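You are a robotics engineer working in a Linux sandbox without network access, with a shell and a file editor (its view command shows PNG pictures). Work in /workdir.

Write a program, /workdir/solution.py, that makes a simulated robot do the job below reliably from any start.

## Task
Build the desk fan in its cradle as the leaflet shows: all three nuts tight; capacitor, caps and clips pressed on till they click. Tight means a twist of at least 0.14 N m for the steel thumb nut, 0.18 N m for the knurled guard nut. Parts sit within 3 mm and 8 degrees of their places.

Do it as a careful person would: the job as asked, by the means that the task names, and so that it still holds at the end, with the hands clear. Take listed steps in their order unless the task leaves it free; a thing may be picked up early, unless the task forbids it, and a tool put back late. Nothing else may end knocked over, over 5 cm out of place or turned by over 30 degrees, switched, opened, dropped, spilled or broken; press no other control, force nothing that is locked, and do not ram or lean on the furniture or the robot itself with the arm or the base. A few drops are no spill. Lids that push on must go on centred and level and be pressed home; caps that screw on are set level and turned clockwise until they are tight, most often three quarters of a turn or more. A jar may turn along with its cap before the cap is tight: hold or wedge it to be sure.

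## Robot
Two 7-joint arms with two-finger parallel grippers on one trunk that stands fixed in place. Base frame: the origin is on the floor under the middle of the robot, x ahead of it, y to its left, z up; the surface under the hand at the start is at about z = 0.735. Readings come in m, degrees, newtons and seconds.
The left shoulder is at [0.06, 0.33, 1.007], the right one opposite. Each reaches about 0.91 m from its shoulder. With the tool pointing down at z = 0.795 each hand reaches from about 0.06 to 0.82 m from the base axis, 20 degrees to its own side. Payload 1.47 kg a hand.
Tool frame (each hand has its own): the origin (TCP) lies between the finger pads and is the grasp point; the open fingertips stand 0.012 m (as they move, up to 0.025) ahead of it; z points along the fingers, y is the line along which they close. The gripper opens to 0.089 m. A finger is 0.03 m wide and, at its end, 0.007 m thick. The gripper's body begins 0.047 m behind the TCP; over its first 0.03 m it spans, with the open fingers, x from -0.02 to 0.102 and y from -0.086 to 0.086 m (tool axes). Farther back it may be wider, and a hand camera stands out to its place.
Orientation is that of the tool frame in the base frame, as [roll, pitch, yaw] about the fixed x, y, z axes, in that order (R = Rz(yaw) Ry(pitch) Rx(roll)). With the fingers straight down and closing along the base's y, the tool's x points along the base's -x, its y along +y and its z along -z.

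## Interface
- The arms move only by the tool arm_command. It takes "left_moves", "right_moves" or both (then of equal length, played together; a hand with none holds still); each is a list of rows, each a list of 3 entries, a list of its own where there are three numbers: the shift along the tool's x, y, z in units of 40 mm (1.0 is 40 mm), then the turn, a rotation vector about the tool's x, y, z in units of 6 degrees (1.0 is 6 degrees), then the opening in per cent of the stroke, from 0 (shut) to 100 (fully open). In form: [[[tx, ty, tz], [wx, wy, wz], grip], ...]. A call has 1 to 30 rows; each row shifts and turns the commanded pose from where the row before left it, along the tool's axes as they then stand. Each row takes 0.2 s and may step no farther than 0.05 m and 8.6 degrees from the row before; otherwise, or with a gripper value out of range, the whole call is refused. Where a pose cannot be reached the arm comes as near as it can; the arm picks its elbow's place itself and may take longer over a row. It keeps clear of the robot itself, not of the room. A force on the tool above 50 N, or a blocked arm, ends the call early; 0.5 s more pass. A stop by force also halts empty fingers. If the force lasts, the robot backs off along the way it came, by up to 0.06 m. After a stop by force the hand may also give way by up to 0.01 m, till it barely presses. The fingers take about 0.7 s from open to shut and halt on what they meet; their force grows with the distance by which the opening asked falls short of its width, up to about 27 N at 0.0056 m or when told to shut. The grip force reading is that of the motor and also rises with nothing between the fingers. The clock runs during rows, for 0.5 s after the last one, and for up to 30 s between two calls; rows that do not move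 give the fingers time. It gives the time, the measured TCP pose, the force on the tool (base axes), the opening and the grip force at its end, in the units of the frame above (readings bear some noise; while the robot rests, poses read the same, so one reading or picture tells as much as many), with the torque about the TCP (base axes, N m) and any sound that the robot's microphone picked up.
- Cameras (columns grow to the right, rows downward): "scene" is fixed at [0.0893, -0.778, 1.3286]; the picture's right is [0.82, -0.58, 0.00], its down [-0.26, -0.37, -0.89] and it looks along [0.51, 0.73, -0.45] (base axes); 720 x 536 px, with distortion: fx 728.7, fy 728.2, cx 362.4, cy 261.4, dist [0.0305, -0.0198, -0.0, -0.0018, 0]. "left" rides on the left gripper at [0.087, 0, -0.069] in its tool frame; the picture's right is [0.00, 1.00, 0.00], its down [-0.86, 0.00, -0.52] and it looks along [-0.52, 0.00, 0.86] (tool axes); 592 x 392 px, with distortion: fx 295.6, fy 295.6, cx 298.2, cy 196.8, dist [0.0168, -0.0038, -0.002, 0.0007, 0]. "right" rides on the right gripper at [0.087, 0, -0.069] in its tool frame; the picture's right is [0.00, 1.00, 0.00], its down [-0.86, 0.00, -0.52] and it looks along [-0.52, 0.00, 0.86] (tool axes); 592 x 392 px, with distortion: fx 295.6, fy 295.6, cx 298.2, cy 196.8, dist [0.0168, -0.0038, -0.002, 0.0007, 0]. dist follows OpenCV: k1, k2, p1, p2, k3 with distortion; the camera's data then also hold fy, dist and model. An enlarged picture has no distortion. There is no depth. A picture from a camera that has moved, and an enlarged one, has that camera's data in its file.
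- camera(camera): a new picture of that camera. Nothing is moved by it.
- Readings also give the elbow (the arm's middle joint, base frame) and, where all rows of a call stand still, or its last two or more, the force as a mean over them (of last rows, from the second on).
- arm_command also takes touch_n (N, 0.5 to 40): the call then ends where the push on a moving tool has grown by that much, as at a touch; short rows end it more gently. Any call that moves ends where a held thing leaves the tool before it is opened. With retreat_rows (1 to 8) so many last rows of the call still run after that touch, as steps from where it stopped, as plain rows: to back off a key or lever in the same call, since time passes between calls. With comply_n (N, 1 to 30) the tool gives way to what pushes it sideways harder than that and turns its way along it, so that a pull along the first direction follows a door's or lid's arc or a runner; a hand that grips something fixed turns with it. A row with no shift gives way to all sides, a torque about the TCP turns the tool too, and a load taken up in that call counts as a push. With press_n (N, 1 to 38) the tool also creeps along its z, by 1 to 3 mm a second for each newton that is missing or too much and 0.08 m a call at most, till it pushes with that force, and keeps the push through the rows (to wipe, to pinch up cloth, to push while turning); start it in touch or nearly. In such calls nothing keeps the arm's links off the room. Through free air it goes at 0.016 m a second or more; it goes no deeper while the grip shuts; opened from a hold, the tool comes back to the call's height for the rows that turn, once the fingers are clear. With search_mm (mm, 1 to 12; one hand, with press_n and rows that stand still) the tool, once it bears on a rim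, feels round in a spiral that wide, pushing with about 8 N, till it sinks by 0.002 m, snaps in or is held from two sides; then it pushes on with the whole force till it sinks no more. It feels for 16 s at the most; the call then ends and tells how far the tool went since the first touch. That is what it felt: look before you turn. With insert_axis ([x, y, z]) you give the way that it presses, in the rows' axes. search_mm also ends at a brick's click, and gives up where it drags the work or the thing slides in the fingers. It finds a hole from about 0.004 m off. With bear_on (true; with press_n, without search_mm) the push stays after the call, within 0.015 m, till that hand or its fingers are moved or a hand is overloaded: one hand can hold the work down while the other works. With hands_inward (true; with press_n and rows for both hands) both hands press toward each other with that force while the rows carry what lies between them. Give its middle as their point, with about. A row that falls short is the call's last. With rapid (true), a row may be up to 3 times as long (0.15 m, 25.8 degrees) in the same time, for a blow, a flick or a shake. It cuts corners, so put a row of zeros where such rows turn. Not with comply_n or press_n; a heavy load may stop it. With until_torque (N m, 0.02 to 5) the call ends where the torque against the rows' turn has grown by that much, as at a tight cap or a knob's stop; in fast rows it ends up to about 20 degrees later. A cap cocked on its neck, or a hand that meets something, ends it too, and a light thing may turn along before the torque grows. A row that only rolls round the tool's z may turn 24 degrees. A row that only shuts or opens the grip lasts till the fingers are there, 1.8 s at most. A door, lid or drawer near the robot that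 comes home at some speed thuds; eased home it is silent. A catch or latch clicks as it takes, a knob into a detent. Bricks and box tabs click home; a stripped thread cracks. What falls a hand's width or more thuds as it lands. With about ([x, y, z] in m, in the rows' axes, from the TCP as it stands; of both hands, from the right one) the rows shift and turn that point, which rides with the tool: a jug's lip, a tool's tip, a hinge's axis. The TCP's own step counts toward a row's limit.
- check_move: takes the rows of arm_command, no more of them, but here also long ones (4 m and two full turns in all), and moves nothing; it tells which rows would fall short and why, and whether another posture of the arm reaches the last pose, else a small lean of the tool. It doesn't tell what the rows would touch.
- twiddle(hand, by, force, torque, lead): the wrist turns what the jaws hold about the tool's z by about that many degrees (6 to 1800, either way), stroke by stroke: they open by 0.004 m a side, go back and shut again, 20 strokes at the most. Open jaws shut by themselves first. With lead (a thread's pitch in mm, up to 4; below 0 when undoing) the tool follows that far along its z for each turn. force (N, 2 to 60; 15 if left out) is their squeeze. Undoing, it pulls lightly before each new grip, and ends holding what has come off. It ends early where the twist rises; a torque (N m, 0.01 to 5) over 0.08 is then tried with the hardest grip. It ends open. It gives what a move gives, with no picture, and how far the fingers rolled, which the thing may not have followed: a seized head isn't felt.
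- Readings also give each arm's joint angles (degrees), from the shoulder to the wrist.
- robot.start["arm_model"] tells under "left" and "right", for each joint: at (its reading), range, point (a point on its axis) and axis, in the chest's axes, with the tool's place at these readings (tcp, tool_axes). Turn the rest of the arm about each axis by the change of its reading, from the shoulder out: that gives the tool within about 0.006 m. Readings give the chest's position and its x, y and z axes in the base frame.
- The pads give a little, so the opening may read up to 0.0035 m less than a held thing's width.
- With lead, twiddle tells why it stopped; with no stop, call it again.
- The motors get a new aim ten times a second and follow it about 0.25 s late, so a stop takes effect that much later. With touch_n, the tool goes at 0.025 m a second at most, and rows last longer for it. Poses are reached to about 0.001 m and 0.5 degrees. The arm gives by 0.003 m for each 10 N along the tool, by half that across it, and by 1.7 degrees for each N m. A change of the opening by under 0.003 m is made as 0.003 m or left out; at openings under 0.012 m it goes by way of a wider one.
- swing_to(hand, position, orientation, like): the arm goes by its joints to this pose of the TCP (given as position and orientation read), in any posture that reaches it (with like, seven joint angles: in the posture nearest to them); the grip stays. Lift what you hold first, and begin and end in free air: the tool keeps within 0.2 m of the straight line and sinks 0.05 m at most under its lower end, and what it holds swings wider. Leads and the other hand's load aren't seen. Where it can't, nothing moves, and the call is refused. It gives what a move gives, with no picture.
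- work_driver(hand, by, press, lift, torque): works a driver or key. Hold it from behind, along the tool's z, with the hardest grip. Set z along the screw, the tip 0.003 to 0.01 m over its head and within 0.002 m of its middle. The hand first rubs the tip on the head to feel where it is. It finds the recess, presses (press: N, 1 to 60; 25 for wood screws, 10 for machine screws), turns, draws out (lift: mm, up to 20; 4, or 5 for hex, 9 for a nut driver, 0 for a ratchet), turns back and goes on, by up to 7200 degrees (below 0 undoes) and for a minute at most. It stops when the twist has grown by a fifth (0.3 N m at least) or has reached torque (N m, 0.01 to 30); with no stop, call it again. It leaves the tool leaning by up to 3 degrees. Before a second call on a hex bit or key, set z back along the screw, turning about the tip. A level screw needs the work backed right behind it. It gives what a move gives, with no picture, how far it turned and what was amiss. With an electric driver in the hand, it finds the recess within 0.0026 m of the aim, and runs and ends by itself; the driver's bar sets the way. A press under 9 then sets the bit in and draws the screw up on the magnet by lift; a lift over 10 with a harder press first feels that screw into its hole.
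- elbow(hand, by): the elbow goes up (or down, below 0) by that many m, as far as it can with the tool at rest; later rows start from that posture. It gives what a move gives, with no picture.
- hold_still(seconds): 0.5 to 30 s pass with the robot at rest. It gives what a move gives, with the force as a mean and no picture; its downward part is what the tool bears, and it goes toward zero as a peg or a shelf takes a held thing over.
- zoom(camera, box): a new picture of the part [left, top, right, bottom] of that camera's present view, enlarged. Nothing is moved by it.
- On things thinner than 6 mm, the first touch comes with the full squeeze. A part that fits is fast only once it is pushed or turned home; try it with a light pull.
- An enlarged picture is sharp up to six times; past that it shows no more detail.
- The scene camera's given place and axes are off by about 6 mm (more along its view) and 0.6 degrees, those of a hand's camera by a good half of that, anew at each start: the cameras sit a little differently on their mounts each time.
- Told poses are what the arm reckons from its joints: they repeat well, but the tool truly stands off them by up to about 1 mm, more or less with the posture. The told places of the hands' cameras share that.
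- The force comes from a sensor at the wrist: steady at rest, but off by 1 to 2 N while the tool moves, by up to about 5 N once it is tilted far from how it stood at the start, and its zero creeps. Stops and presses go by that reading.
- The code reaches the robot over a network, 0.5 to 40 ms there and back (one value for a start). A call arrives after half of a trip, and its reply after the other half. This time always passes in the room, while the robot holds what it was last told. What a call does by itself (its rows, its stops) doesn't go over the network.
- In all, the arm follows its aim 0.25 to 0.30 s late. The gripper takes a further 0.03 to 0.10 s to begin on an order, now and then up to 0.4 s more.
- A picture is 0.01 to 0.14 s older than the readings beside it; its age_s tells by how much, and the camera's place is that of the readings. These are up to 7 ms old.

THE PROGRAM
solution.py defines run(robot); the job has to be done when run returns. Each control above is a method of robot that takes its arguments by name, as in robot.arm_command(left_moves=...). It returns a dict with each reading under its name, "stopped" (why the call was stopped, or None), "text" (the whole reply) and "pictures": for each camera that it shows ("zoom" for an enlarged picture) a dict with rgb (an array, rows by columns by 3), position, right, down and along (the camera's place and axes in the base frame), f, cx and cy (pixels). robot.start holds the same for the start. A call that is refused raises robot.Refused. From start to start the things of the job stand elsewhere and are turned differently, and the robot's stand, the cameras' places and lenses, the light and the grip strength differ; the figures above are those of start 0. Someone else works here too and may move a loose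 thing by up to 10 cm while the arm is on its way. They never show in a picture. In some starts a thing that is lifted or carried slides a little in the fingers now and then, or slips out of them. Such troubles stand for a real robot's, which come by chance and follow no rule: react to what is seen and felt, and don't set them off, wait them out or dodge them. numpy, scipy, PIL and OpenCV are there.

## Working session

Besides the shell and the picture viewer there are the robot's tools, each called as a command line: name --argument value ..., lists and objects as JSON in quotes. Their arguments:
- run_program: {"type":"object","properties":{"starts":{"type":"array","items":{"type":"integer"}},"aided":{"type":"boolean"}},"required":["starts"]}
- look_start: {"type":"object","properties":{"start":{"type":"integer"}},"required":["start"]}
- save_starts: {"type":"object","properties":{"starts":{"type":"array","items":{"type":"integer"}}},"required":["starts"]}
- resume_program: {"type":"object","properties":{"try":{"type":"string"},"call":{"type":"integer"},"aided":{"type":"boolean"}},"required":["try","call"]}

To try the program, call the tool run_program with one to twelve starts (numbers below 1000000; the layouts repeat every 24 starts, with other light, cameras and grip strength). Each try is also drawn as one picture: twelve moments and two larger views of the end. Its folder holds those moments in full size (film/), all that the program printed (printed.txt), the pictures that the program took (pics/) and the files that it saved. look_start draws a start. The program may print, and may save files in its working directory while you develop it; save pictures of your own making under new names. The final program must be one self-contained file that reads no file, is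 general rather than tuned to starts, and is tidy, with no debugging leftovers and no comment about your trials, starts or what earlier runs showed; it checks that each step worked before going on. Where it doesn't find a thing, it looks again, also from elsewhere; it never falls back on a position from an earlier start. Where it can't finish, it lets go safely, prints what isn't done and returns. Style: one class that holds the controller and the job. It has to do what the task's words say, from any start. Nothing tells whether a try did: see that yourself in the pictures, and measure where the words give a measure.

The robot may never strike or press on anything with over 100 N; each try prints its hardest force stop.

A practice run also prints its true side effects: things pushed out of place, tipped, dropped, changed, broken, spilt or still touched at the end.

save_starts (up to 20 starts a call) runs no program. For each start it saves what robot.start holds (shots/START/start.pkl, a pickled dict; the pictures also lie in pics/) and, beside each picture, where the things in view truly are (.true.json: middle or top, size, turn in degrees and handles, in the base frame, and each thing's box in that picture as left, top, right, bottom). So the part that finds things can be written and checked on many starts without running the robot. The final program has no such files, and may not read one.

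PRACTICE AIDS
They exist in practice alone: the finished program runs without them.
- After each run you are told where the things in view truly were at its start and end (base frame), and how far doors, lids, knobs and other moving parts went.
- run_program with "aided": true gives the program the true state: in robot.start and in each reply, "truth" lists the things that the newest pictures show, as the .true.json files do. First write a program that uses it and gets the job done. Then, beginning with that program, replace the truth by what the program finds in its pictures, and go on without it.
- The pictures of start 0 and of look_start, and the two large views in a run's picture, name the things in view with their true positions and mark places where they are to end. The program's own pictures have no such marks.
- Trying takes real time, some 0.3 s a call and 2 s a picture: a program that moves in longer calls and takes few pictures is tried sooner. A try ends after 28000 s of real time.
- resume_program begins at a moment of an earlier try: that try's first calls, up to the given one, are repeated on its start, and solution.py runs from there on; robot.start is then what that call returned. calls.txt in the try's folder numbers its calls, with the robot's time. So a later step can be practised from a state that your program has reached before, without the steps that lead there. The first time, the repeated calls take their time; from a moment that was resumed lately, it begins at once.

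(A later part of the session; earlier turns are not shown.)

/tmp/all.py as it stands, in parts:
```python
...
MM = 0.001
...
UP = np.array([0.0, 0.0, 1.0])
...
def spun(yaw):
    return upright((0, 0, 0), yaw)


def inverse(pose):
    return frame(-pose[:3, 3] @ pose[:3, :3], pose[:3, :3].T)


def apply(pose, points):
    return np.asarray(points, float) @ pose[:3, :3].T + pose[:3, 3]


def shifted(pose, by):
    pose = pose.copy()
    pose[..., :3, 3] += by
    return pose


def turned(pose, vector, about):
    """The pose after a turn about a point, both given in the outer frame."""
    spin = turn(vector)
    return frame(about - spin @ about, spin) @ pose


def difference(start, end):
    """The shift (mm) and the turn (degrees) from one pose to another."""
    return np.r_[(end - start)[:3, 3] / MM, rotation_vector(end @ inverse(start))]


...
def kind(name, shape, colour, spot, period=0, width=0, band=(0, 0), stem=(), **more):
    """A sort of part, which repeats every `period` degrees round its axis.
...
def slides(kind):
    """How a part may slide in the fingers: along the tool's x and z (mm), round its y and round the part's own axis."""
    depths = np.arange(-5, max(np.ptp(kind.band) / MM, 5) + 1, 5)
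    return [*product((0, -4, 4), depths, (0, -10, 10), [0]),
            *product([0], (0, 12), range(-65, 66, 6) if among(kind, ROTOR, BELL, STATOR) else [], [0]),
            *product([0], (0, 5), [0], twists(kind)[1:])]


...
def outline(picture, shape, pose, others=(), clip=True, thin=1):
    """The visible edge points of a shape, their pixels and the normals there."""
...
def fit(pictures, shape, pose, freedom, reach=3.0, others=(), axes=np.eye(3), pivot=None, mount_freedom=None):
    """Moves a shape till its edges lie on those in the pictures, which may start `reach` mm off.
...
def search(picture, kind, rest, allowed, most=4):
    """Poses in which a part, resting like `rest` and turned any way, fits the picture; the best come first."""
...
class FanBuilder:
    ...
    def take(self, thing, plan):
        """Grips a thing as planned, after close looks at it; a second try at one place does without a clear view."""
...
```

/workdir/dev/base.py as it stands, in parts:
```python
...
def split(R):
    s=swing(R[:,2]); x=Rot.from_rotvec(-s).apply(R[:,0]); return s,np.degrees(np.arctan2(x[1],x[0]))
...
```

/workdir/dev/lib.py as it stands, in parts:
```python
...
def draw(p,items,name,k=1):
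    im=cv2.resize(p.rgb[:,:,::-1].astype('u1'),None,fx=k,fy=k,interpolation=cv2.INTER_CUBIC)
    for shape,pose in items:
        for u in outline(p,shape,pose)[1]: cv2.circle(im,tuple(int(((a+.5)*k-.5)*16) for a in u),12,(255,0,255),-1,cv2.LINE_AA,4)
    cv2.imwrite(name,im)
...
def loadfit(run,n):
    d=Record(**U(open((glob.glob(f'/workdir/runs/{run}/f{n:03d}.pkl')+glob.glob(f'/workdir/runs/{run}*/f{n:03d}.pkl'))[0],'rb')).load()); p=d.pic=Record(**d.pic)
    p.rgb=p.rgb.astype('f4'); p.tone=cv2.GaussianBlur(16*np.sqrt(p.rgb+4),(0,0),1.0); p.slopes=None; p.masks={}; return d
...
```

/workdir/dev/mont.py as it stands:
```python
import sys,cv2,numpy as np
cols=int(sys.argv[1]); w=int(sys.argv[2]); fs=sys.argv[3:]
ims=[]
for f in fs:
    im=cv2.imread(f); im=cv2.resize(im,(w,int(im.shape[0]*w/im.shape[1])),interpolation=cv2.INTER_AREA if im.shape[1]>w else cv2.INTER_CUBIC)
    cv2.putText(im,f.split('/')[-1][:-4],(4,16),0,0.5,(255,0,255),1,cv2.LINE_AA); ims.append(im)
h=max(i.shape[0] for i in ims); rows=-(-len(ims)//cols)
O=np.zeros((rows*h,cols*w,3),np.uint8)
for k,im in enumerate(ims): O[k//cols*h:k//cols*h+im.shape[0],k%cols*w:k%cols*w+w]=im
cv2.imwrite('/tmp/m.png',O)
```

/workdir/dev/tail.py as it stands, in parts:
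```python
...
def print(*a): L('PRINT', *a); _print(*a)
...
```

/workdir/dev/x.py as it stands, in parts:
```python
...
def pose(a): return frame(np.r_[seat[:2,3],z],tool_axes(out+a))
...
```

```bash
cd /workdir; cat > /tmp/h.py <<'E'
exec(open('/workdir/dev/lib.py').read())
for run,n in (('037_start83',19),('037_start87',13),('037_start82',7)):
    d=loadfit(run,n); p=d.pic; kind=d.kind; axes=p.tool[:3,:3]; pivot=apply(p.tool,.02*UP)
    draw(p,[(kind.shape,d.out)],f'/tmp/c{run[-2:]}a.jpg')
    starts=[shifted(turned(d.pose@spun(yaw),pitch*axes[:,1],pivot),axes@(x,0,z)*MM) for x,z,pitch,yaw in slides(kind)]
    R=sorted((fit([p],kind.shape,s,[2,1,3,2,6,5],5,axes=axes,pivot=pivot) for s in starts),key=lambda r:-r[1])
    draw(p,[(kind.shape,R[0][0])],f'/tmp/c{run[-2:]}b.jpg')
    print(len(outline(p,kind.shape,d.out)[0]),[(round(r[1],2),len(outline(p,kind.shape,r[0])[0]),difference(inverse(p.tool)@d.pose,inverse(p.tool)@r[0])[[0,2,4]].round()) for r in R[:40:5]])
E
OMP_NUM_THREADS=1 python3 /tmp/h.py; python3 dev/mont.py 3 500 /tmp/c8[372]a.jpg /tmp/c8[372]b.jpg
```

```text
45 [(np.float64(0.71), 48, array([-2.,  6.,  5.])), (np.float64(0.69), 50, array([-3.,  7.,  5.])), (np.float64(0.65), 46, array([-1.,  5.,  5.])), (np.float64(0.62), 39, array([-0.,  4.,  5.])), (np.float64(0.58), 39, array([2., 0., 5.])), (np.float64(0.54), 47, array([-3., -0., -5.])), (np.float64(0.47), 53, array([1., 2., 5.])), (np.float64(0.41), 48, array([ 3., -0.,  3.]))]
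49 [(np.float64(0.7), 52, array([ 0.,  9., 13.])), (np.float64(0.69), 50, array([-1.,  6.,  6.])), (np.float64(0.64), 35, array([-0.,  8., 10.])), (np.float64(0.62), 64, array([-3., -1., -8.])), (np.float64(0.6), 56, array([-5.,  1., -8.])), (np.float64(0.58), 65, array([-2., -2., -7.])), (np.float64(0.56), 52, array([-1.,  4.,  3.])), (np.float64(0.48), 39, array([1., 4., 7.]))]
74 [(np.float64(0.44), 55, array([ 0., 14., 19.])), (np.float64(0.37), 73, array([-1.,  1., -1.])), (np.float64(0.33), 76, array([ 5., -5.,  0.])), (np.float64(0.3), 75, array([ 1., -6., -6.])), (np.float64(0.27), 75, array([ 1., -1., -0.])), (np.float64(0.25), 60, array([ 1., 10., 16.])), (np.float64(0.24), 78, array([ 2., 11.,  5.])), (np.float64(0.22), 61, array([-2., -3.,  8.]))]
```

View /tmp/m.png

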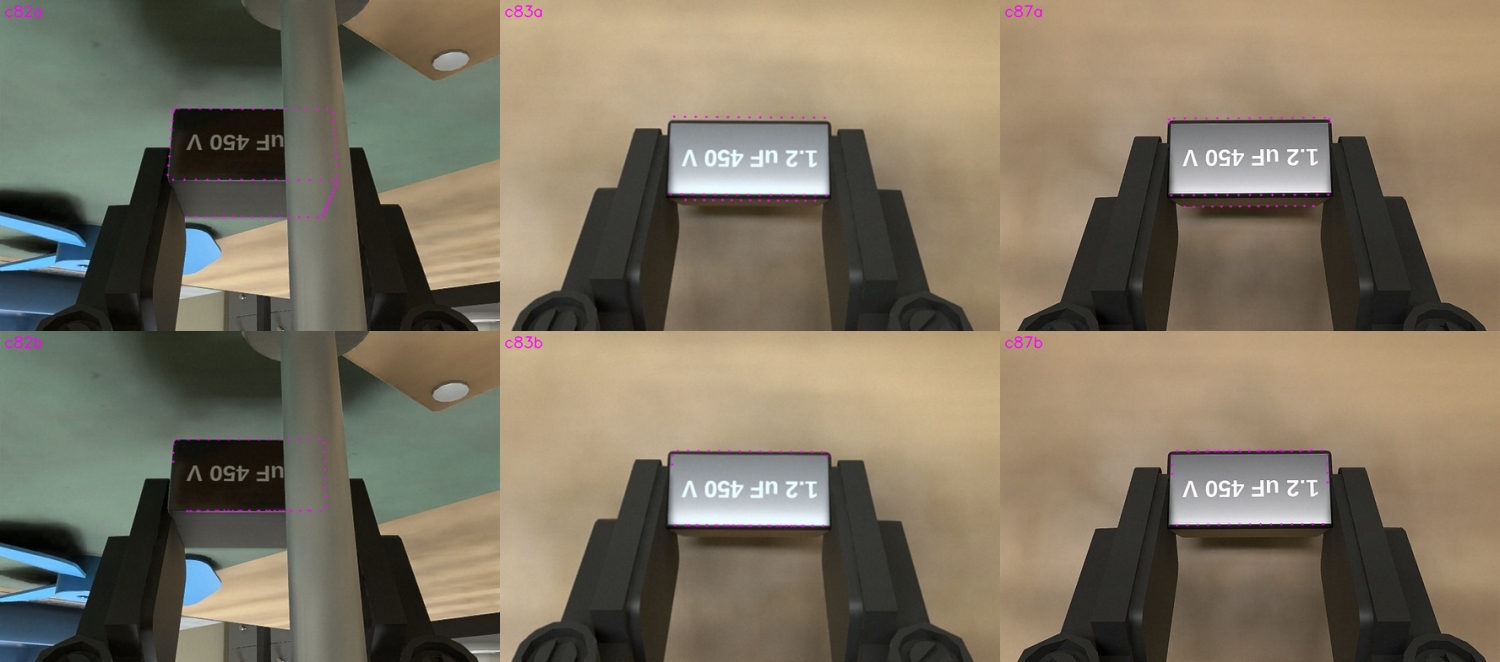

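```bash
cd /workdir; cat > /tmp/s.py <<'E'
import re,glob,numpy as np
for r in sorted(glob.glob('runs/03[1237]_start*')+glob.glob('runs/02[789]_start*')):
    Ls=open(r+'/log.txt').read().split('\n'); take=None
    for i,l in enumerate(Ls):
        m=re.match(r' take (.*?) \[',l)
        if m: take=m[1]
        if 'search_mm' in l:
            m=re.search(r"touch': (\[.*?\])",l); d=np.array(eval(m[1]))*1000 if m else np.zeros(3)
            t=float(re.search(r' t (\S+)',l)[1])-float(re.search(r' t (\S+)',Ls[i-1])[1])
            nxt=next((x for x in Ls[i+1:i+12] if 'fit_part' in x or 'PRINT' in x or 'weigh_up' in x),'')
            print(r[5:].replace('_start','/'),take[:9],f'{np.hypot(*d[:2]):.1f} {d[2]:.0f} {t:.0f}s','ok' if 'fit_part' in nxt and 'PRINT' not in Ls[Ls.index(nxt)+1] else 'RETRY' if 'weigh' in nxt else 'BAD' if nxt else 'nut',end=' | ')
E
python3 /tmp/s.py; echo; dev/ex 037_start84 037_start85 037_start82 037_start72 2>/dev/null | cut -c1-190 | head -70
```

```text
027/28 bronze bu 1.1 -6 3s ok | 027/28 spacer sl 0.9 -25 4s ok | 027/28 thumb nut 0.4 -1 8s nut | 027/28 guard cli 2.5 0 7s ok | 027/29 bronze bu 2.8 -5 5s ok | 027/29 oil wick  2.1 -5 3s ok | 027/29 stator 1.7 -1 8s ok | 027/29 rotor 3.3 -12 8s ok | 027/29 spacer sl 1.8 -0 8s ok | 027/29 spacer sl 1.9 -25 4s ok | 027/29 thumb nut 1.9 -5 9s nut | 027/29 thumb nut 1.6 -5 7s nut | 027/29 capacitor 0.5 0 12s ok | 027/29 guard cli 5.8 -9 18s BAD | 027/31 bronze bu 2.7 -6 8s ok | 027/31 oil wick  1.6 0 7s ok | 027/31 spacer sl 1.1 -1 9s ok | 027/31 end bell 5.3 -7 7s RETRY | 027/31 thumb nut 0.4 -0 7s nut | 027/31 thumb nut 1.1 -5 7s nut | 027/31 front gua 4.4 -8 10s RETRY | 027/31 guard cli 2.8 -0 18s BAD | 027/31 guard cli 5.6 -6 6s RETRY | 027/31 guard cli 5.2 -10 8s ok | 027/31 guard cli 0.1 -8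 3s BAD | 027/31 guard cli 3.5 -8 6s BAD | 027/31 guard cli 10.7 -14 14s BAD | 027/31 guard cli 3.0 0 17s RETRY | 027/31 guard cli 1.3 -0 17s RETRY | 027/31 guard cli 9.2 -11 11s BAD | 027/43 bronze bu 3.4 -6 4s ok | 027/43 oil wick  1.9 -6 3s ok | 027/43 stator 1.7 -0 9s ok | 027/43 rotor 2.6 -2 17s RETRY | 027/43 rotor 2.3 -2 18s RETRY | 027/43 rotor 2.1 -2 17s BAD | 027/43 spacer sl 1.4 -26 4s ok | 027/43 spacer sl 1.7 -0 8s ok | 027/43 thumb nut 1.4 -4 6s nut | 027/43 thumb nut 1.6 -5 8s nut | 027/43 guard cli 0.4 -7 3s ok | 027/44 oil wick  1.6 -0 17s ok | 027/44 spacer sl 1.6 0 9s ok | 027/44 thumb nut 0.4 -1 6s nut | 027/44 front gua 2.0 -0 18s ok | 027/45 bronze bu 3.4 -7 5s ok | 027/45 spacer sl 1.5 -25 4s ok | 027/45 thumb nut 1.5 -5 7s nut | 027/45 capacitor 3.4 -5 7s ok | 027/46 bronze bu 3.6 -5 8s ok | 027/46 oil wick  2.1 -3 17s ok | 027/46 rotor 2.4 -2 17s RETRY | 027/46 rotor 3.4 -2 17s ok | 027/46 spacer sl 0.8 -25 4s ok | 027/46 spacer sl 1.4 -25 4s ok | 027/46 thumb nut 1.0 -4 7s nut | 027/46 thumb nut 0.2 -1 7s nut | 027/46 capacitor 2.0 -5 6s ok | 027/54 bronze bu 2.3 -6 10s ok | 027/54 oil wick  0.4 -5 10s ok | 027/54 spacer sl 1.7 -0 8s ok | 028/48 bronze bu 2.6 -8 8s ok | 028/48 oil wick  1.3 -4 13s ok | 028/48 rotor 2.3 -1 18s ok | 028/48 spacer sl 1.6 -25 4s ok | 028/48 spacer sl 1.5 -26 5s ok | 028/48 thumb nut 0.9 -4 7s nut | 028/48 propeller 3.8 -29 7s ok | 028/48 spinner c 2.0 -9 5s ok | 028/48 front gua 1.7 -1 18s ok | 028/49 oil wick  2.2 -3 9s ok | 028/49 spacer sl 1.5 -26 4s ok | 028/49 end bell 3.1 -1 7s ok | 028/49 thumb nut 1.1 -5 6s nut | 028/49 propeller 1.0 -6 3s RETRY | 028/49 guard cli 1.1 -8 3s ok | 028/49 guard cli 0.7 0 7s ok | 028/56 bronze bu 1.0 -6 3s ok | 028/56 spacer sl 0.5 -1 11s ok | 028/56 capacitor 2.4 -4 10s ok | 028/56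 propeller 4.3 -29 7s ok | 028/58 bronze bu 4.4 -6 10s ok | 028/58 oil wick  0.9 -6 2s ok | 028/58 spacer sl 0.8 -25 4s ok | 028/58 thumb nut 0.7 -5 6s nut | 028/58 guard nut 1.6 -5 4s nut | 028/58 guard cli 0.9 0 7s ok | 031/57 bronze bu 3.7 -6 5s ok | 031/57 oil wick  1.0 -4 6s ok | 031/57 spacer sl 2.7 -26 6s ok | 031/57 spacer sl 0.8 -25 4s ok | 031/57 thumb nut 2.4 -3 8s nut | 031/57 thumb nut 1.7 -5 5s nut | 031/57 guard nut 0.2 -1 18s BAD | 031/57 guard cli 3.5 0 7s ok | 031/61 bronze bu 2.5 -6 4s ok | 031/61 spacer sl 1.6 -0 9s ok | 031/61 thumb nut 0.4 -2 12s nut | 031/62 bronze bu 1.5 -6 3s ok | 031/62 oil wick  0.4 -2 17s ok | 031/62 spacer sl 1.1 -25 4s ok | 031/62 thumb nut 1.1 -4 7s nut | 031/62 thumb nut 1.8 -4 8s nut | 031/62 capacitor 0.3 -2 8s ok | 031/62 guard cli 3.5 -10 4s ok | 031/63 bronze bu 1.3 -6 3s ok | 031/63 spacer sl 1.4 -25 4s ok | 031/63 spacer sl 1.7 -0 9s ok | 031/63 thumb nut 1.1 -0 6s nut | 031/63 propeller 3.2 -0 9s ok | 031/63 guard cli 0.6 0 7s ok | 031/65 bronze bu 2.3 -8 10s ok | 031/65 oil wick  4.1 -6 9s ok | 031/65 rotor 7.4 -1 10s ok | 031/65 thrust co 1.4 -31 18s RETRY | 031/65 spacer sl 1.6 -0 8s ok | 031/65 spacer sl 1.3 -26 4s ok | 031/65 thumb nut 1.2 -5 6s nut | 031/65 capacitor 2.0 -4 11s ok | 031/65 rear guar 0.0 0 7s BAD | 031/65 propeller 4.8 -8 9s RETRY | 031/65 propeller 5.3 -7 10s RETRY | 031/65 propeller 4.4 -28 7s ok | 031/65 spinner c 2.8 -8 9s ok | 031/65 guard cli 3.3 -10 4s ok | 031/65 guard cli 1.7 -9 4s ok | 031/66 bronze bu 2.7 -5 8s ok | 031/66 oil wick  1.5 -3 10s ok | 031/66 spacer sl 1.4 -25 4s ok | 031/66 spacer sl 1.4 -25 4s ok | 031/66 thumb nut 0.6 -5 7s nut | 031/66 guard nut 1.3 -5 7s nut | 031/67 bronze bu 1.6 -6 3s ok | 031/67 oil wick  1.0 -6 3s ok | 031/67 spacer sl 1.5 -26 4s ok | 031/67 spacer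 sl 1.3 -25 4s ok | 031/67 thumb nut 0.4 -1 6s nut | 031/67 guard nut 2.1 -4 9s nut | 031/67 guard cli 0.4 -7 2s ok | 032/50 spacer sl 1.2 -25 4s ok | 032/50 spacer sl 1.7 -25 5s ok | 032/50 end bell 0.8 -0 12s ok | 032/50 capacitor 1.9 -5 5s ok | 032/52 bronze bu 3.5 -7 6s ok | 032/52 spacer sl 1.7 0 8s ok | 032/52 spacer sl 1.6 -26 4s ok | 032/52 thumb nut 0.6 -4 8s nut | 032/52 thumb nut 1.6 -5 3s nut | 032/52 guard nut 0.4 -4 5s nut | 032/52 guard cli 0.8 0 8s ok | 032/68 bronze bu 1.5 -7 3s ok | 032/68 spacer sl 1.3 -0 9s ok | 032/69 bronze bu 2.6 -4 7s ok | 032/69 oil wick  0.9 -0 18s ok | 032/69 capacitor 2.5 -5 12s ok | 032/70 bronze bu 1.2 -6 3s ok | 032/70 oil wick  1.6 -3 8s ok | 032/70 stator 1.3 -2 12s ok | 032/70 spacer sl 0.6 -25 4s ok | 032/70 thumb nut 0.8 -5 8s nut | 032/70 guard nut 0.4 -0 7s nut | 032/71 bronze bu 0.7 -6 3s ok | 032/71 spacer sl 1.8 -26 5s ok | 032/71 end bell 6.4 -12 13s BAD | 032/71 thumb nut 2.0 -2 8s nut | 032/71 capacitor 0.8 -5 12s ok | 032/71 guard nut 1.5 -5 3s nut | 032/72 bronze bu 3.9 -8 8s ok | 032/72 oil wick  3.9 -6 10s ok | 032/72 stator 3.6 -47 7s ok | 032/72 rotor 4.7 -2 19s ok | 032/72 thrust co 2.9 -76 9s ok | 032/72 spacer sl 4.1 -21 8s RETRY | 032/72 spacer sl 6.8 -20 9s RETRY | 032/72 spacer sl 5.3 -26 9s ok | 032/72 spacer sl 0.9 -25 4s ok | 032/72 thumb nut 3.9 -6 6s nut | 032/72 thumb nut 3.9 -5 10s nut | 032/73 oil wick  1.4 -5 3s ok | 032/73 spacer sl 1.1 -25 4s ok | 032/73 thumb nut 0.9 -4 6s nut | 032/73 thumb nut 1.4 -4 7s nut | 032/73 capacitor 1.5 -4 9s ok | 032/73 badge cap 0.3 -1 5s ok | 033/72 bronze bu 3.5 -2 17s RETRY | 033/72 bronze bu 4.0 -1 17s RETRY | 033/72 bronze bu 3.8 -1 17s BAD | 033/72 bronze bu 3.4 -8 9s ok | 033/72 oil wick  3.0 -3 11s ok | 033/72 stator 3.9 -46 7s ok | 033/72 rotor 4.0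 -2 19s ok | 033/72 thrust co 1.8 -3 17s RETRY | 033/72 thrust co 2.0 -6 4s RETRY | 033/72 spacer sl 4.0 -14 12s RETRY | 033/72 spacer sl 5.6 -20 8s RETRY | 033/72 spacer sl 3.4 -20 8s BAD | 033/72 spacer sl 4.5 -12 6s RETRY | 033/72 spacer sl 4.6 -27 7s ok | 033/72 spacer sl 1.5 -25 4s ok | 033/72 thumb nut 4.3 -5 5s nut | 033/72 thumb nut 3.0 -5 5s nut | 033/72 capacitor 2.1 -5 3s ok | 033/72 guard nut 1.8 -5 9s nut | 033/72 propeller 2.3 -1 17s RETRY | 033/72 propeller 3.6 -0 17s RETRY | 033/72 propeller 3.4 -0 17s BAD | 033/72 propeller 2.9 -8 5s RETRY | 033/72 propeller 2.0 -6 7s RETRY | 033/72 propeller 3.4 -29 9s ok | 033/72 spinner c 4.2 -9 9s ok | 033/72 guard cli 1.0 -8 3s ok | 033/74 bronze bu 2.5 -6 9s ok | 033/74 oil wick  1.4 -0 6s ok | 033/74 spacer sl 1.7 0 9s ok | 033/74 spacer sl 2.1 -0 8s ok | 033/75 bronze bu 0.8 -6 3s ok | 033/75 oil wick  2.6 -4 8s ok | 033/75 spacer sl 1.5 -0 9s ok | 033/75 spacer sl 1.6 -25 4s ok | 033/75 end bell 2.0 -0 18s ok | 033/75 thumb nut 0.9 -4 6s nut | 033/75 thumb nut 0.8 -7 10s nut | 033/75 capacitor 2.7 -5 12s ok | 033/75 guard nut 0.9 -5 7s nut | 033/75 propeller 3.8 -29 10s ok | 033/76 bronze bu 2.4 -7 4s ok | 033/76 oil wick  0.6 -5 12s ok | 033/76 spacer sl 1.7 -26 4s ok | 033/76 spacer sl 1.1 -25 4s ok | 033/76 thumb nut 0.9 -0 8s nut | 033/76 thumb nut 2.7 -5 4s nut | 033/76 guard nut 0.7 -5 6s nut | 033/76 propeller 3.1 -29 7s ok | 033/77 bronze bu 2.7 -7 5s ok | 033/77 spacer sl 1.7 -0 8s ok | 033/77 spacer sl 1.3 -24 3s ok | 033/77 thumb nut 0.6 -5 7s nut | 033/77 guard nut 0.7 -1 17s nut | 033/79 bronze bu 2.5 0 8s ok | 033/79 spacer sl 1.0 -1 11s ok | 033/79 thumb nut 1.0 -5 7s nut | 033/79 thumb nut 2.4 -4 14s nut | 033/79 capacitor 1.4 0 10s ok | 033/80 bronze bu 1.1 -1 10s ok | 033/81 bronze bu 0.7 -6 3s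 ok | 033/81 oil wick  1.7 -5 17s ok | 033/81 stator 0.9 -45 5s ok | 033/81 rotor 1.7 -1 19s ok | 033/81 spacer sl 1.5 -0 8s ok | 033/81 thumb nut 1.6 -6 7s nut | 033/81 thumb nut 1.7 -6 10s nut | 033/81 front gua 1.6 -6 3s ok | 033/81 guard cli 0.6 0 7s ok | 033/81 badge cap 0.6 -2 5s ok | 037/72 bronze bu 1.0 -6 3s ok | 037/72 oil wick  0.4 -0 16s ok | 037/72 spacer sl 1.3 -25 5s ok | 037/72 spacer sl 0.9 -25 4s ok | 037/72 thumb nut 0.5 -5 7s nut | 037/72 propeller 3.0 -29 9s ok | 037/82 bronze bu 1.0 -6 3s ok | 037/82 oil wick  2.0 -3 9s ok | 037/82 spacer sl 1.7 -0 9s ok | 037/82 propeller 2.3 -29 7s ok | 037/83 bronze bu 4.0 -7 17s BAD | 037/84 bronze bu 1.3 -6 3s ok | 037/84 oil wick  1.6 -3 7s ok | 037/84 spacer sl 0.8 -25 4s ok | 037/84 thumb nut 0.2 -4 6s nut | 037/84 thumb nut 1.4 -4 6s nut | 037/84 guard nut 1.9 -5 9s nut | 037/84 guard cli 0.7 0 6s RETRY | 037/84 guard cli 0.8 0 8s RETRY | 037/84 guard cli 0.9 0 6s BAD | 037/85 bronze bu 1.5 -6 3s ok | 037/85 oil wick  1.5 -4 8s ok | 037/85 rotor 2.1 -2 17s ok | 037/85 spacer sl 2.1 -25 4s ok | 037/85 spacer sl 1.4 -25 4s ok | 037/85 end bell 2.9 -0 7s ok | 037/85 thumb nut 1.9 -6 7s nut | 037/85 capacitor 2.2 -5 4s ok | 037/85 guard nut 1.3 -5 7s nut | 037/85 propeller 3.0 -29 7s ok | 037/86 bronze bu 1.5 -7 4s ok | 037/86 spacer sl 1.3 -25 4s ok | 037/86 thumb nut 1.4 -5 9s nut | 037/86 thumb nut 0.2 -5 6s nut | 037/86 capacitor 2.1 -4 12s ok | 037/86 spinner c 0.8 -1 4s ok | 037/86 front gua 1.1 -1 18s ok | 037/87 bronze bu 1.1 -6 3s ok | 037/87 oil wick  0.6 -4 10s ok | 037/87 spacer sl 1.0 -25 4s ok | 037/87 spacer sl 1.0 -25 4s ok | 037/87 thumb nut 0.9 -5 7s nut | 037/87 thumb nut 0.3 -6 7s nut | 037/87 guard nut 0.6 -5 7s nut | 037/87 propeller 2.4 -29 6s ok | 037/88 bronze bu 1.8 -7 6s ok | 037/88 spacer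 sl 0.9 -25 4s ok | 037/88 spacer sl 1.2 -25 4s ok | 037/88 thumb nut 0.5 -0 7s nut | 037/88 guard nut 0.4 -0 10s nut | 037/88 propeller 1.4 -29 4s ok | 
== 037_start84
 take oil wick ring [758.2 -215.5 739 ] (right, 5.0, 0, 0, 1.5
! oil wick ring is not where it was.
 hunt3 oil wick ring 5 4s 0.62 [-108 -63 5] s0
 RETRIEVE oil wick ring (([-108., -63., 5]), 0, 0.62) TRUE {}
 take thrust collar [449.7 26.2 740 ] (right, 3.5, -12, 0, 1.5
! thrust collar is not between the fingers.
 hunt6 thrust collar 5 1s 0.65 [134 191 6] s0
 RETRIEVE thrust collar (([134., 191., 6]), 0, 0.65) TRUE {}
 SLID guard clip True 0.45 [2.7 0.4 -3.3 0.2 -0.3 0.9] 2s
! guard clip would not go home.
 hunt9 guard clip 5 1s 0.64 [131 228 8] s0
 RETRIEVE guard clip (([131., 228., 8]), 0, 0.64) TRUE {}
 insert 17s height 156.14
PRINT The fan is built.
== 037_start85
 take front guard [699.7 -329.2 755 ] (right, 2.0, 0, 0, 29.500000000000004
! front guard has slipped out of the fingers.
 hunt3 front guard 5 17s 0.52 [-273 -110 21] s0
 RETRIEVE front guard (([-273., -110., 21]), 0, 0.52) TRUE {}
 take badge cap [467.9 -108.2 742 ] (right, 3.7, 12, 0, 2.5
! badge cap has slipped out of the fingers.
 hunt6 badge cap 5 4s 0.59 [-52 118 8] s0; 0.08 [1 0 159] s4
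 RETRIEVE badge cap (([-52., 118., 8]), 0, 0.59) TRUE {}
 take badge cap [471.9 -109 743.2] (right, 4.4, 12, 0, 2.5
! badge cap has slipped out of the fingers.
 hunt9 badge cap 5 5s 0.58 [-51 119 8] s0; 0.08 [1 -0 159] s180
 RETRIEVE badge cap (([-51., 119., 8]), 0, 0.58) TRUE {}
 take badge cap [471.1 -108.6 743.1] (left, 4.9, 12, 0, 2.5
! badge cap has slipped out of the fingers.
 hunt12 badge cap 5 4s 0.52 [-18 142 8] s0
 RETRIEVE badge cap (([-18., 142., 8]), 0, 0.52) TRUE {}
 insert 13s height 156.06
PRINT The fan is built.
== 037_start82
 SLID capacitor True 0.44 [0.2 -0.2 14.1 -0 19.5 -0.5] 4s
! capacitor did not stay as it was set down.
 hunt3 capacitor 5 4s 0.51 [-42 278 14] s0
 RETRIEVE capacitor (([-42., 278., 14]), 0, 0.51) TRUE {}
 take badge cap [680 -107.2 742 ] (right, 2.2, 0, 0, 2.5
! badge cap has slipped out of the fingers.
 hunt14 badge cap 3 1s 0.19 [-359 -148 18] s90
 RETRIEVE badge cap (([-130., -24., 8]), 180, 0.39) TRUE {}
 take badge cap [665.1 -136.8 743.3] (right, 8.1, 36, -4, 1.5
! badge cap is not between the fingers.
 hunt23 badge cap 3 1s 0.18 [-359 -148 18] s90
 RETRIEVE badge cap (([-223., -11., 8]), 180, 0.39) TRUE {}
 insert 22s height 155.88
PRINT The fan is built.
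== 037_start72
 take guard clip [480.9 35.5 742.9] (left, 4.0, 0, -8, 4.0
! guard clip is not between the fingers.
 hunt3 guard clip 5 2s 0.47 [45 147 8] s0
 RETRIEVE guard clip (([45., 147., 8]), 0, 0.47) TRUE {}
 insert 16s height 155.95
PRINT The fan is built.
```

```bash
cd /workdir; grep -B4 "badge cap has slipped" runs/037_start85/log.txt | cut -c1-200 | sed 's/T .* w / w /'; grep -E " take badge|plan_relay.*badge|hunt.* badge|badge cap sup|PRINT" runs/037_start82/log.txt | tail -42 | cut -c1-150 | grep -v "weigh_up"; fs=""; for s in 72 82 84 85 86 87 88; do fs="$fs $(ls runs/037_start$s/f*.jpg | tail -1)"; done; python3 dev/mont.py 4 380 $fs
```

```text
    #706 arm_c r 1  t 1307.30 [ 461.6 -105.4  764.1] F [0.2, -0.1, 0.3]  w 37.70 26.80  
    #707 arm_c r 4  t 1308.70 [ 461.3 -105.6  784.8] F [0.0, 0.2, 0.0]  w 37.70 26.90  
  fit134 weigh_up badge cap sup 0.60 col 0.62 d [ 0.   0.2 -0.1] [ 0.1 -0.4 -0. ] at [-50.2 123.2  21.4] slant 0.40
    #709 arm_c r 23  t 1309.90 [ 460.5 -106.2  865.4] F [0.1, 0.0, -0.1]  w 0.00 19.60 stopped in row 4 (right hand): the held thing left the tool 
PRINT Setback: the badge cap has slipped out of the fingers.
--
    #740 arm_c r 4 {'touch_n': 6} t 1391.30 [ 469.6 -112.6  764.4] F [0.1, -0.3, 0.2]  w 48.10 0.00  
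  fit136 take badge cap sup 0.58 col 1.00 d [-0.   0.4 -0. ] [ 0. -0.  0.] at [-51.6 117.9   1.2] slant 0.00
    #742 arm_c r 1  t 1392.80 [ 469.5 -112.7  764.4] F [0.2, -0.3, 0.1]  w 37.70 26.40  
    #743 arm_c r 4  t 1394.00 [ 469.4 -112.7  784.4] F [-0.1, -0.2, 0.0]  w 7.80 3.00 stopped in row 4 (right hand): the held thing left the tool 
PRINT Setback: the badge cap has slipped out of the fingers.
--
    #783 arm_c l 1  t 1494.60 [ 465.7 -111.2  764.4] F [-0.3, -0.1, -0.4]  w 37.70 26.70  
    #784 arm_c l 4  t 1495.90 [ 465.4 -110.8  784.1] F [-0.1, -0.2, -0.4]  w 37.70 27.00  
  fit139 weigh_up badge cap sup 0.62 col 0.50 d [-0.   0.1  0.1] [ 0.1 -0.2 -0. ] at [-50.5 119.1  20.8] slant 0.15
    #786 arm_c l 16  t 1497.50 [ 469.3 -109.9  926.4] F [-0.1, -0.2, -0.9]  w 0.00 20.10 stopped in row 6 (left hand): the held thing left the tool {'heard': 'thud'}
PRINT Setback: the badge cap has slipped out of the fingers.
  hunt8 badge cap 5 7s 0.12 [269. 139.   8.] s180
  hunt9 badge cap 5 2s 0.12 [269. 139.   8.] s180
  hunt10 badge cap 16 6s 0.44 [-130.  -23.    7.] s180; 0.25 [-404.  138.   18.] s86; 0.22 [-390. -161.   19.] s90
  hunt11 badge cap 5 5s 0.08 [-405.  114.   19.] s90; 0.07 [-417.  137.    7.] s180; -0.07 [-395.  129.  -11.] s68
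  hunt12 badge cap 5 2s 0.09 [-402.  106.   19.] s90
  hunt13 badge cap 3 3s 0.17 [-375. -147.   19.] s90; 0.15 [-391. -183.   19.] s90; -0.03 [-418. -208.    0.] s67
  hunt14 badge cap 3 1s 0.19 [-359. -148.   18.] s90
  plan_relay 1s badge cap (array([ 463., -340.]), 90)
 take badge cap [ 665.1 -136.8  743.3] ('right', 8.1, 36, -4, 1.5, 'open', 48, 'az', -135, 0)
  fit23 take badge cap sup 0.45 col 0.33 d [ 0.2 -0.7 -0.3] [-0. -0.  0.] at [-130.9  -24.5   15. ] slant 180.00
  fit24 take badge cap sup 0.01 col 0.00 d [-0.1  0.2  0. ] [-0.  0. -0.] at [-130.7  -24.5   15. ] slant 180.00
PRINT Setback: the badge cap is not between the fingers.
  hunt15 badge cap 5 12s 0.45 [-223.  -11.    8.] s180; 0.13 [-53. -27.  22.] s180; 0.12 [-45.  59.  35.] s90
  hunt16 badge cap 5 7s 0.39 [-223.  -11.    8.] s180
  hunt17 badge cap 5 3s 0.39 [-223.  -11.    8.] s180
  hunt18 badge cap 16 8s 0.42 [-223.  -10.    8.] s180; 0.17 [-400. -199.   19.] s71; 0.12 [-404.  133.   19.] s90
  hunt19 badge cap 16 7s 0.45 [-223.  -11.    7.] s180; 0.22 [-404.  138.   17.] s87; 0.22 [-390. -160.   19.] s90
  hunt20 badge cap 5 10s 0.07 [-404.  118.   19.] s90; 0.07 [-409.  148.   19.] s90; -0.02 [-392.  135.    0.] s60
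  hunt21 badge cap 5 6s 0.08 [-396.  109.   19.] s90
  hunt22 badge cap 3 2s 0.18 [-375. -145.   19.] s90; 0.15 [-391. -183.   19.] s90
  hunt23 badge cap 3 1s 0.18 [-359. -148.   18.] s90
  plan_relay 1s badge cap (array([ 463., -340.]), 90)
 take badge cap [ 651.7 -229.7  743.3] ('right', 7.5, 36, -4, 1.5, 'open', 48, 'az', 90, 0)
  fit25 take badge cap sup 0.46 col 0.17 d [-0.1  0.2 -0.2] [-0.  0. -0.] at [-222.8  -10.6   15.1] slant 180.00
  fit26 take badge cap sup 0.50 col 0.00 d [ 0.2 -0.9 -0.5] [ 0.  0. -0.] at [-223.8  -10.8   14.6] slant 180.00
  fit29 relay badge cap sup 0.45 col 1.00 d [-0.4 -2.8 -0.1] [-0.  -0.  -0.1] at [-335.6  178.2   18.9] slant 90.00
  plan_relay 1s badge cap (array([ 470., -340.]), 0)
 take badge cap [ 470.  -342.6  753.9] ('right', 8.3, -60, 8, 2.5, 'open', 48, 'az', 0, -45)
  fit30 take badge cap sup 0.53 col 0.00 d [-1.   0.   0.7] [-0.  -0.  -0.1] at [-335.5  179.2   19.6] slant 90.00
  fit31 take badge cap sup 0.60 col 0.00 d [ 0.8 -0.6  0.7] [0.  0.  0.1] at [-336.2  178.3   20.3] slant 90.00
  fit34 relay badge cap sup 0.59 col 1.00 d [-0.3 -0.3  0.1] [-0. -0. -0.] at [-332.8  170.3    0.1] slant 0.00
 take badge cap [ 470.9 -339.8  742.1] ('right', 1.8, 0, 0, 2.5, 'open', 48, 'az', 0, 30)
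  fit144 take badge cap sup 0.49 col 1.00 d [-0.7 -0.3  0.4] [-0.  0. -0.] at [-333.1  171.     0.5] slant 0.00
  fit145 take badge cap sup 0.57 col 0.62 d [0.2 0.3 0.4] [-0.  0. -0.] at [-332.8  170.8    0.9] slant 0.00
  fit149 fit_part badge cap sup 0.50 col 0.92 d [ 0.4 -0.6  0.7] [-0.   0.2 -0. ] at [ -0.6  -0.4 155.4] slant 0.23
PRINT The fan is built.
```

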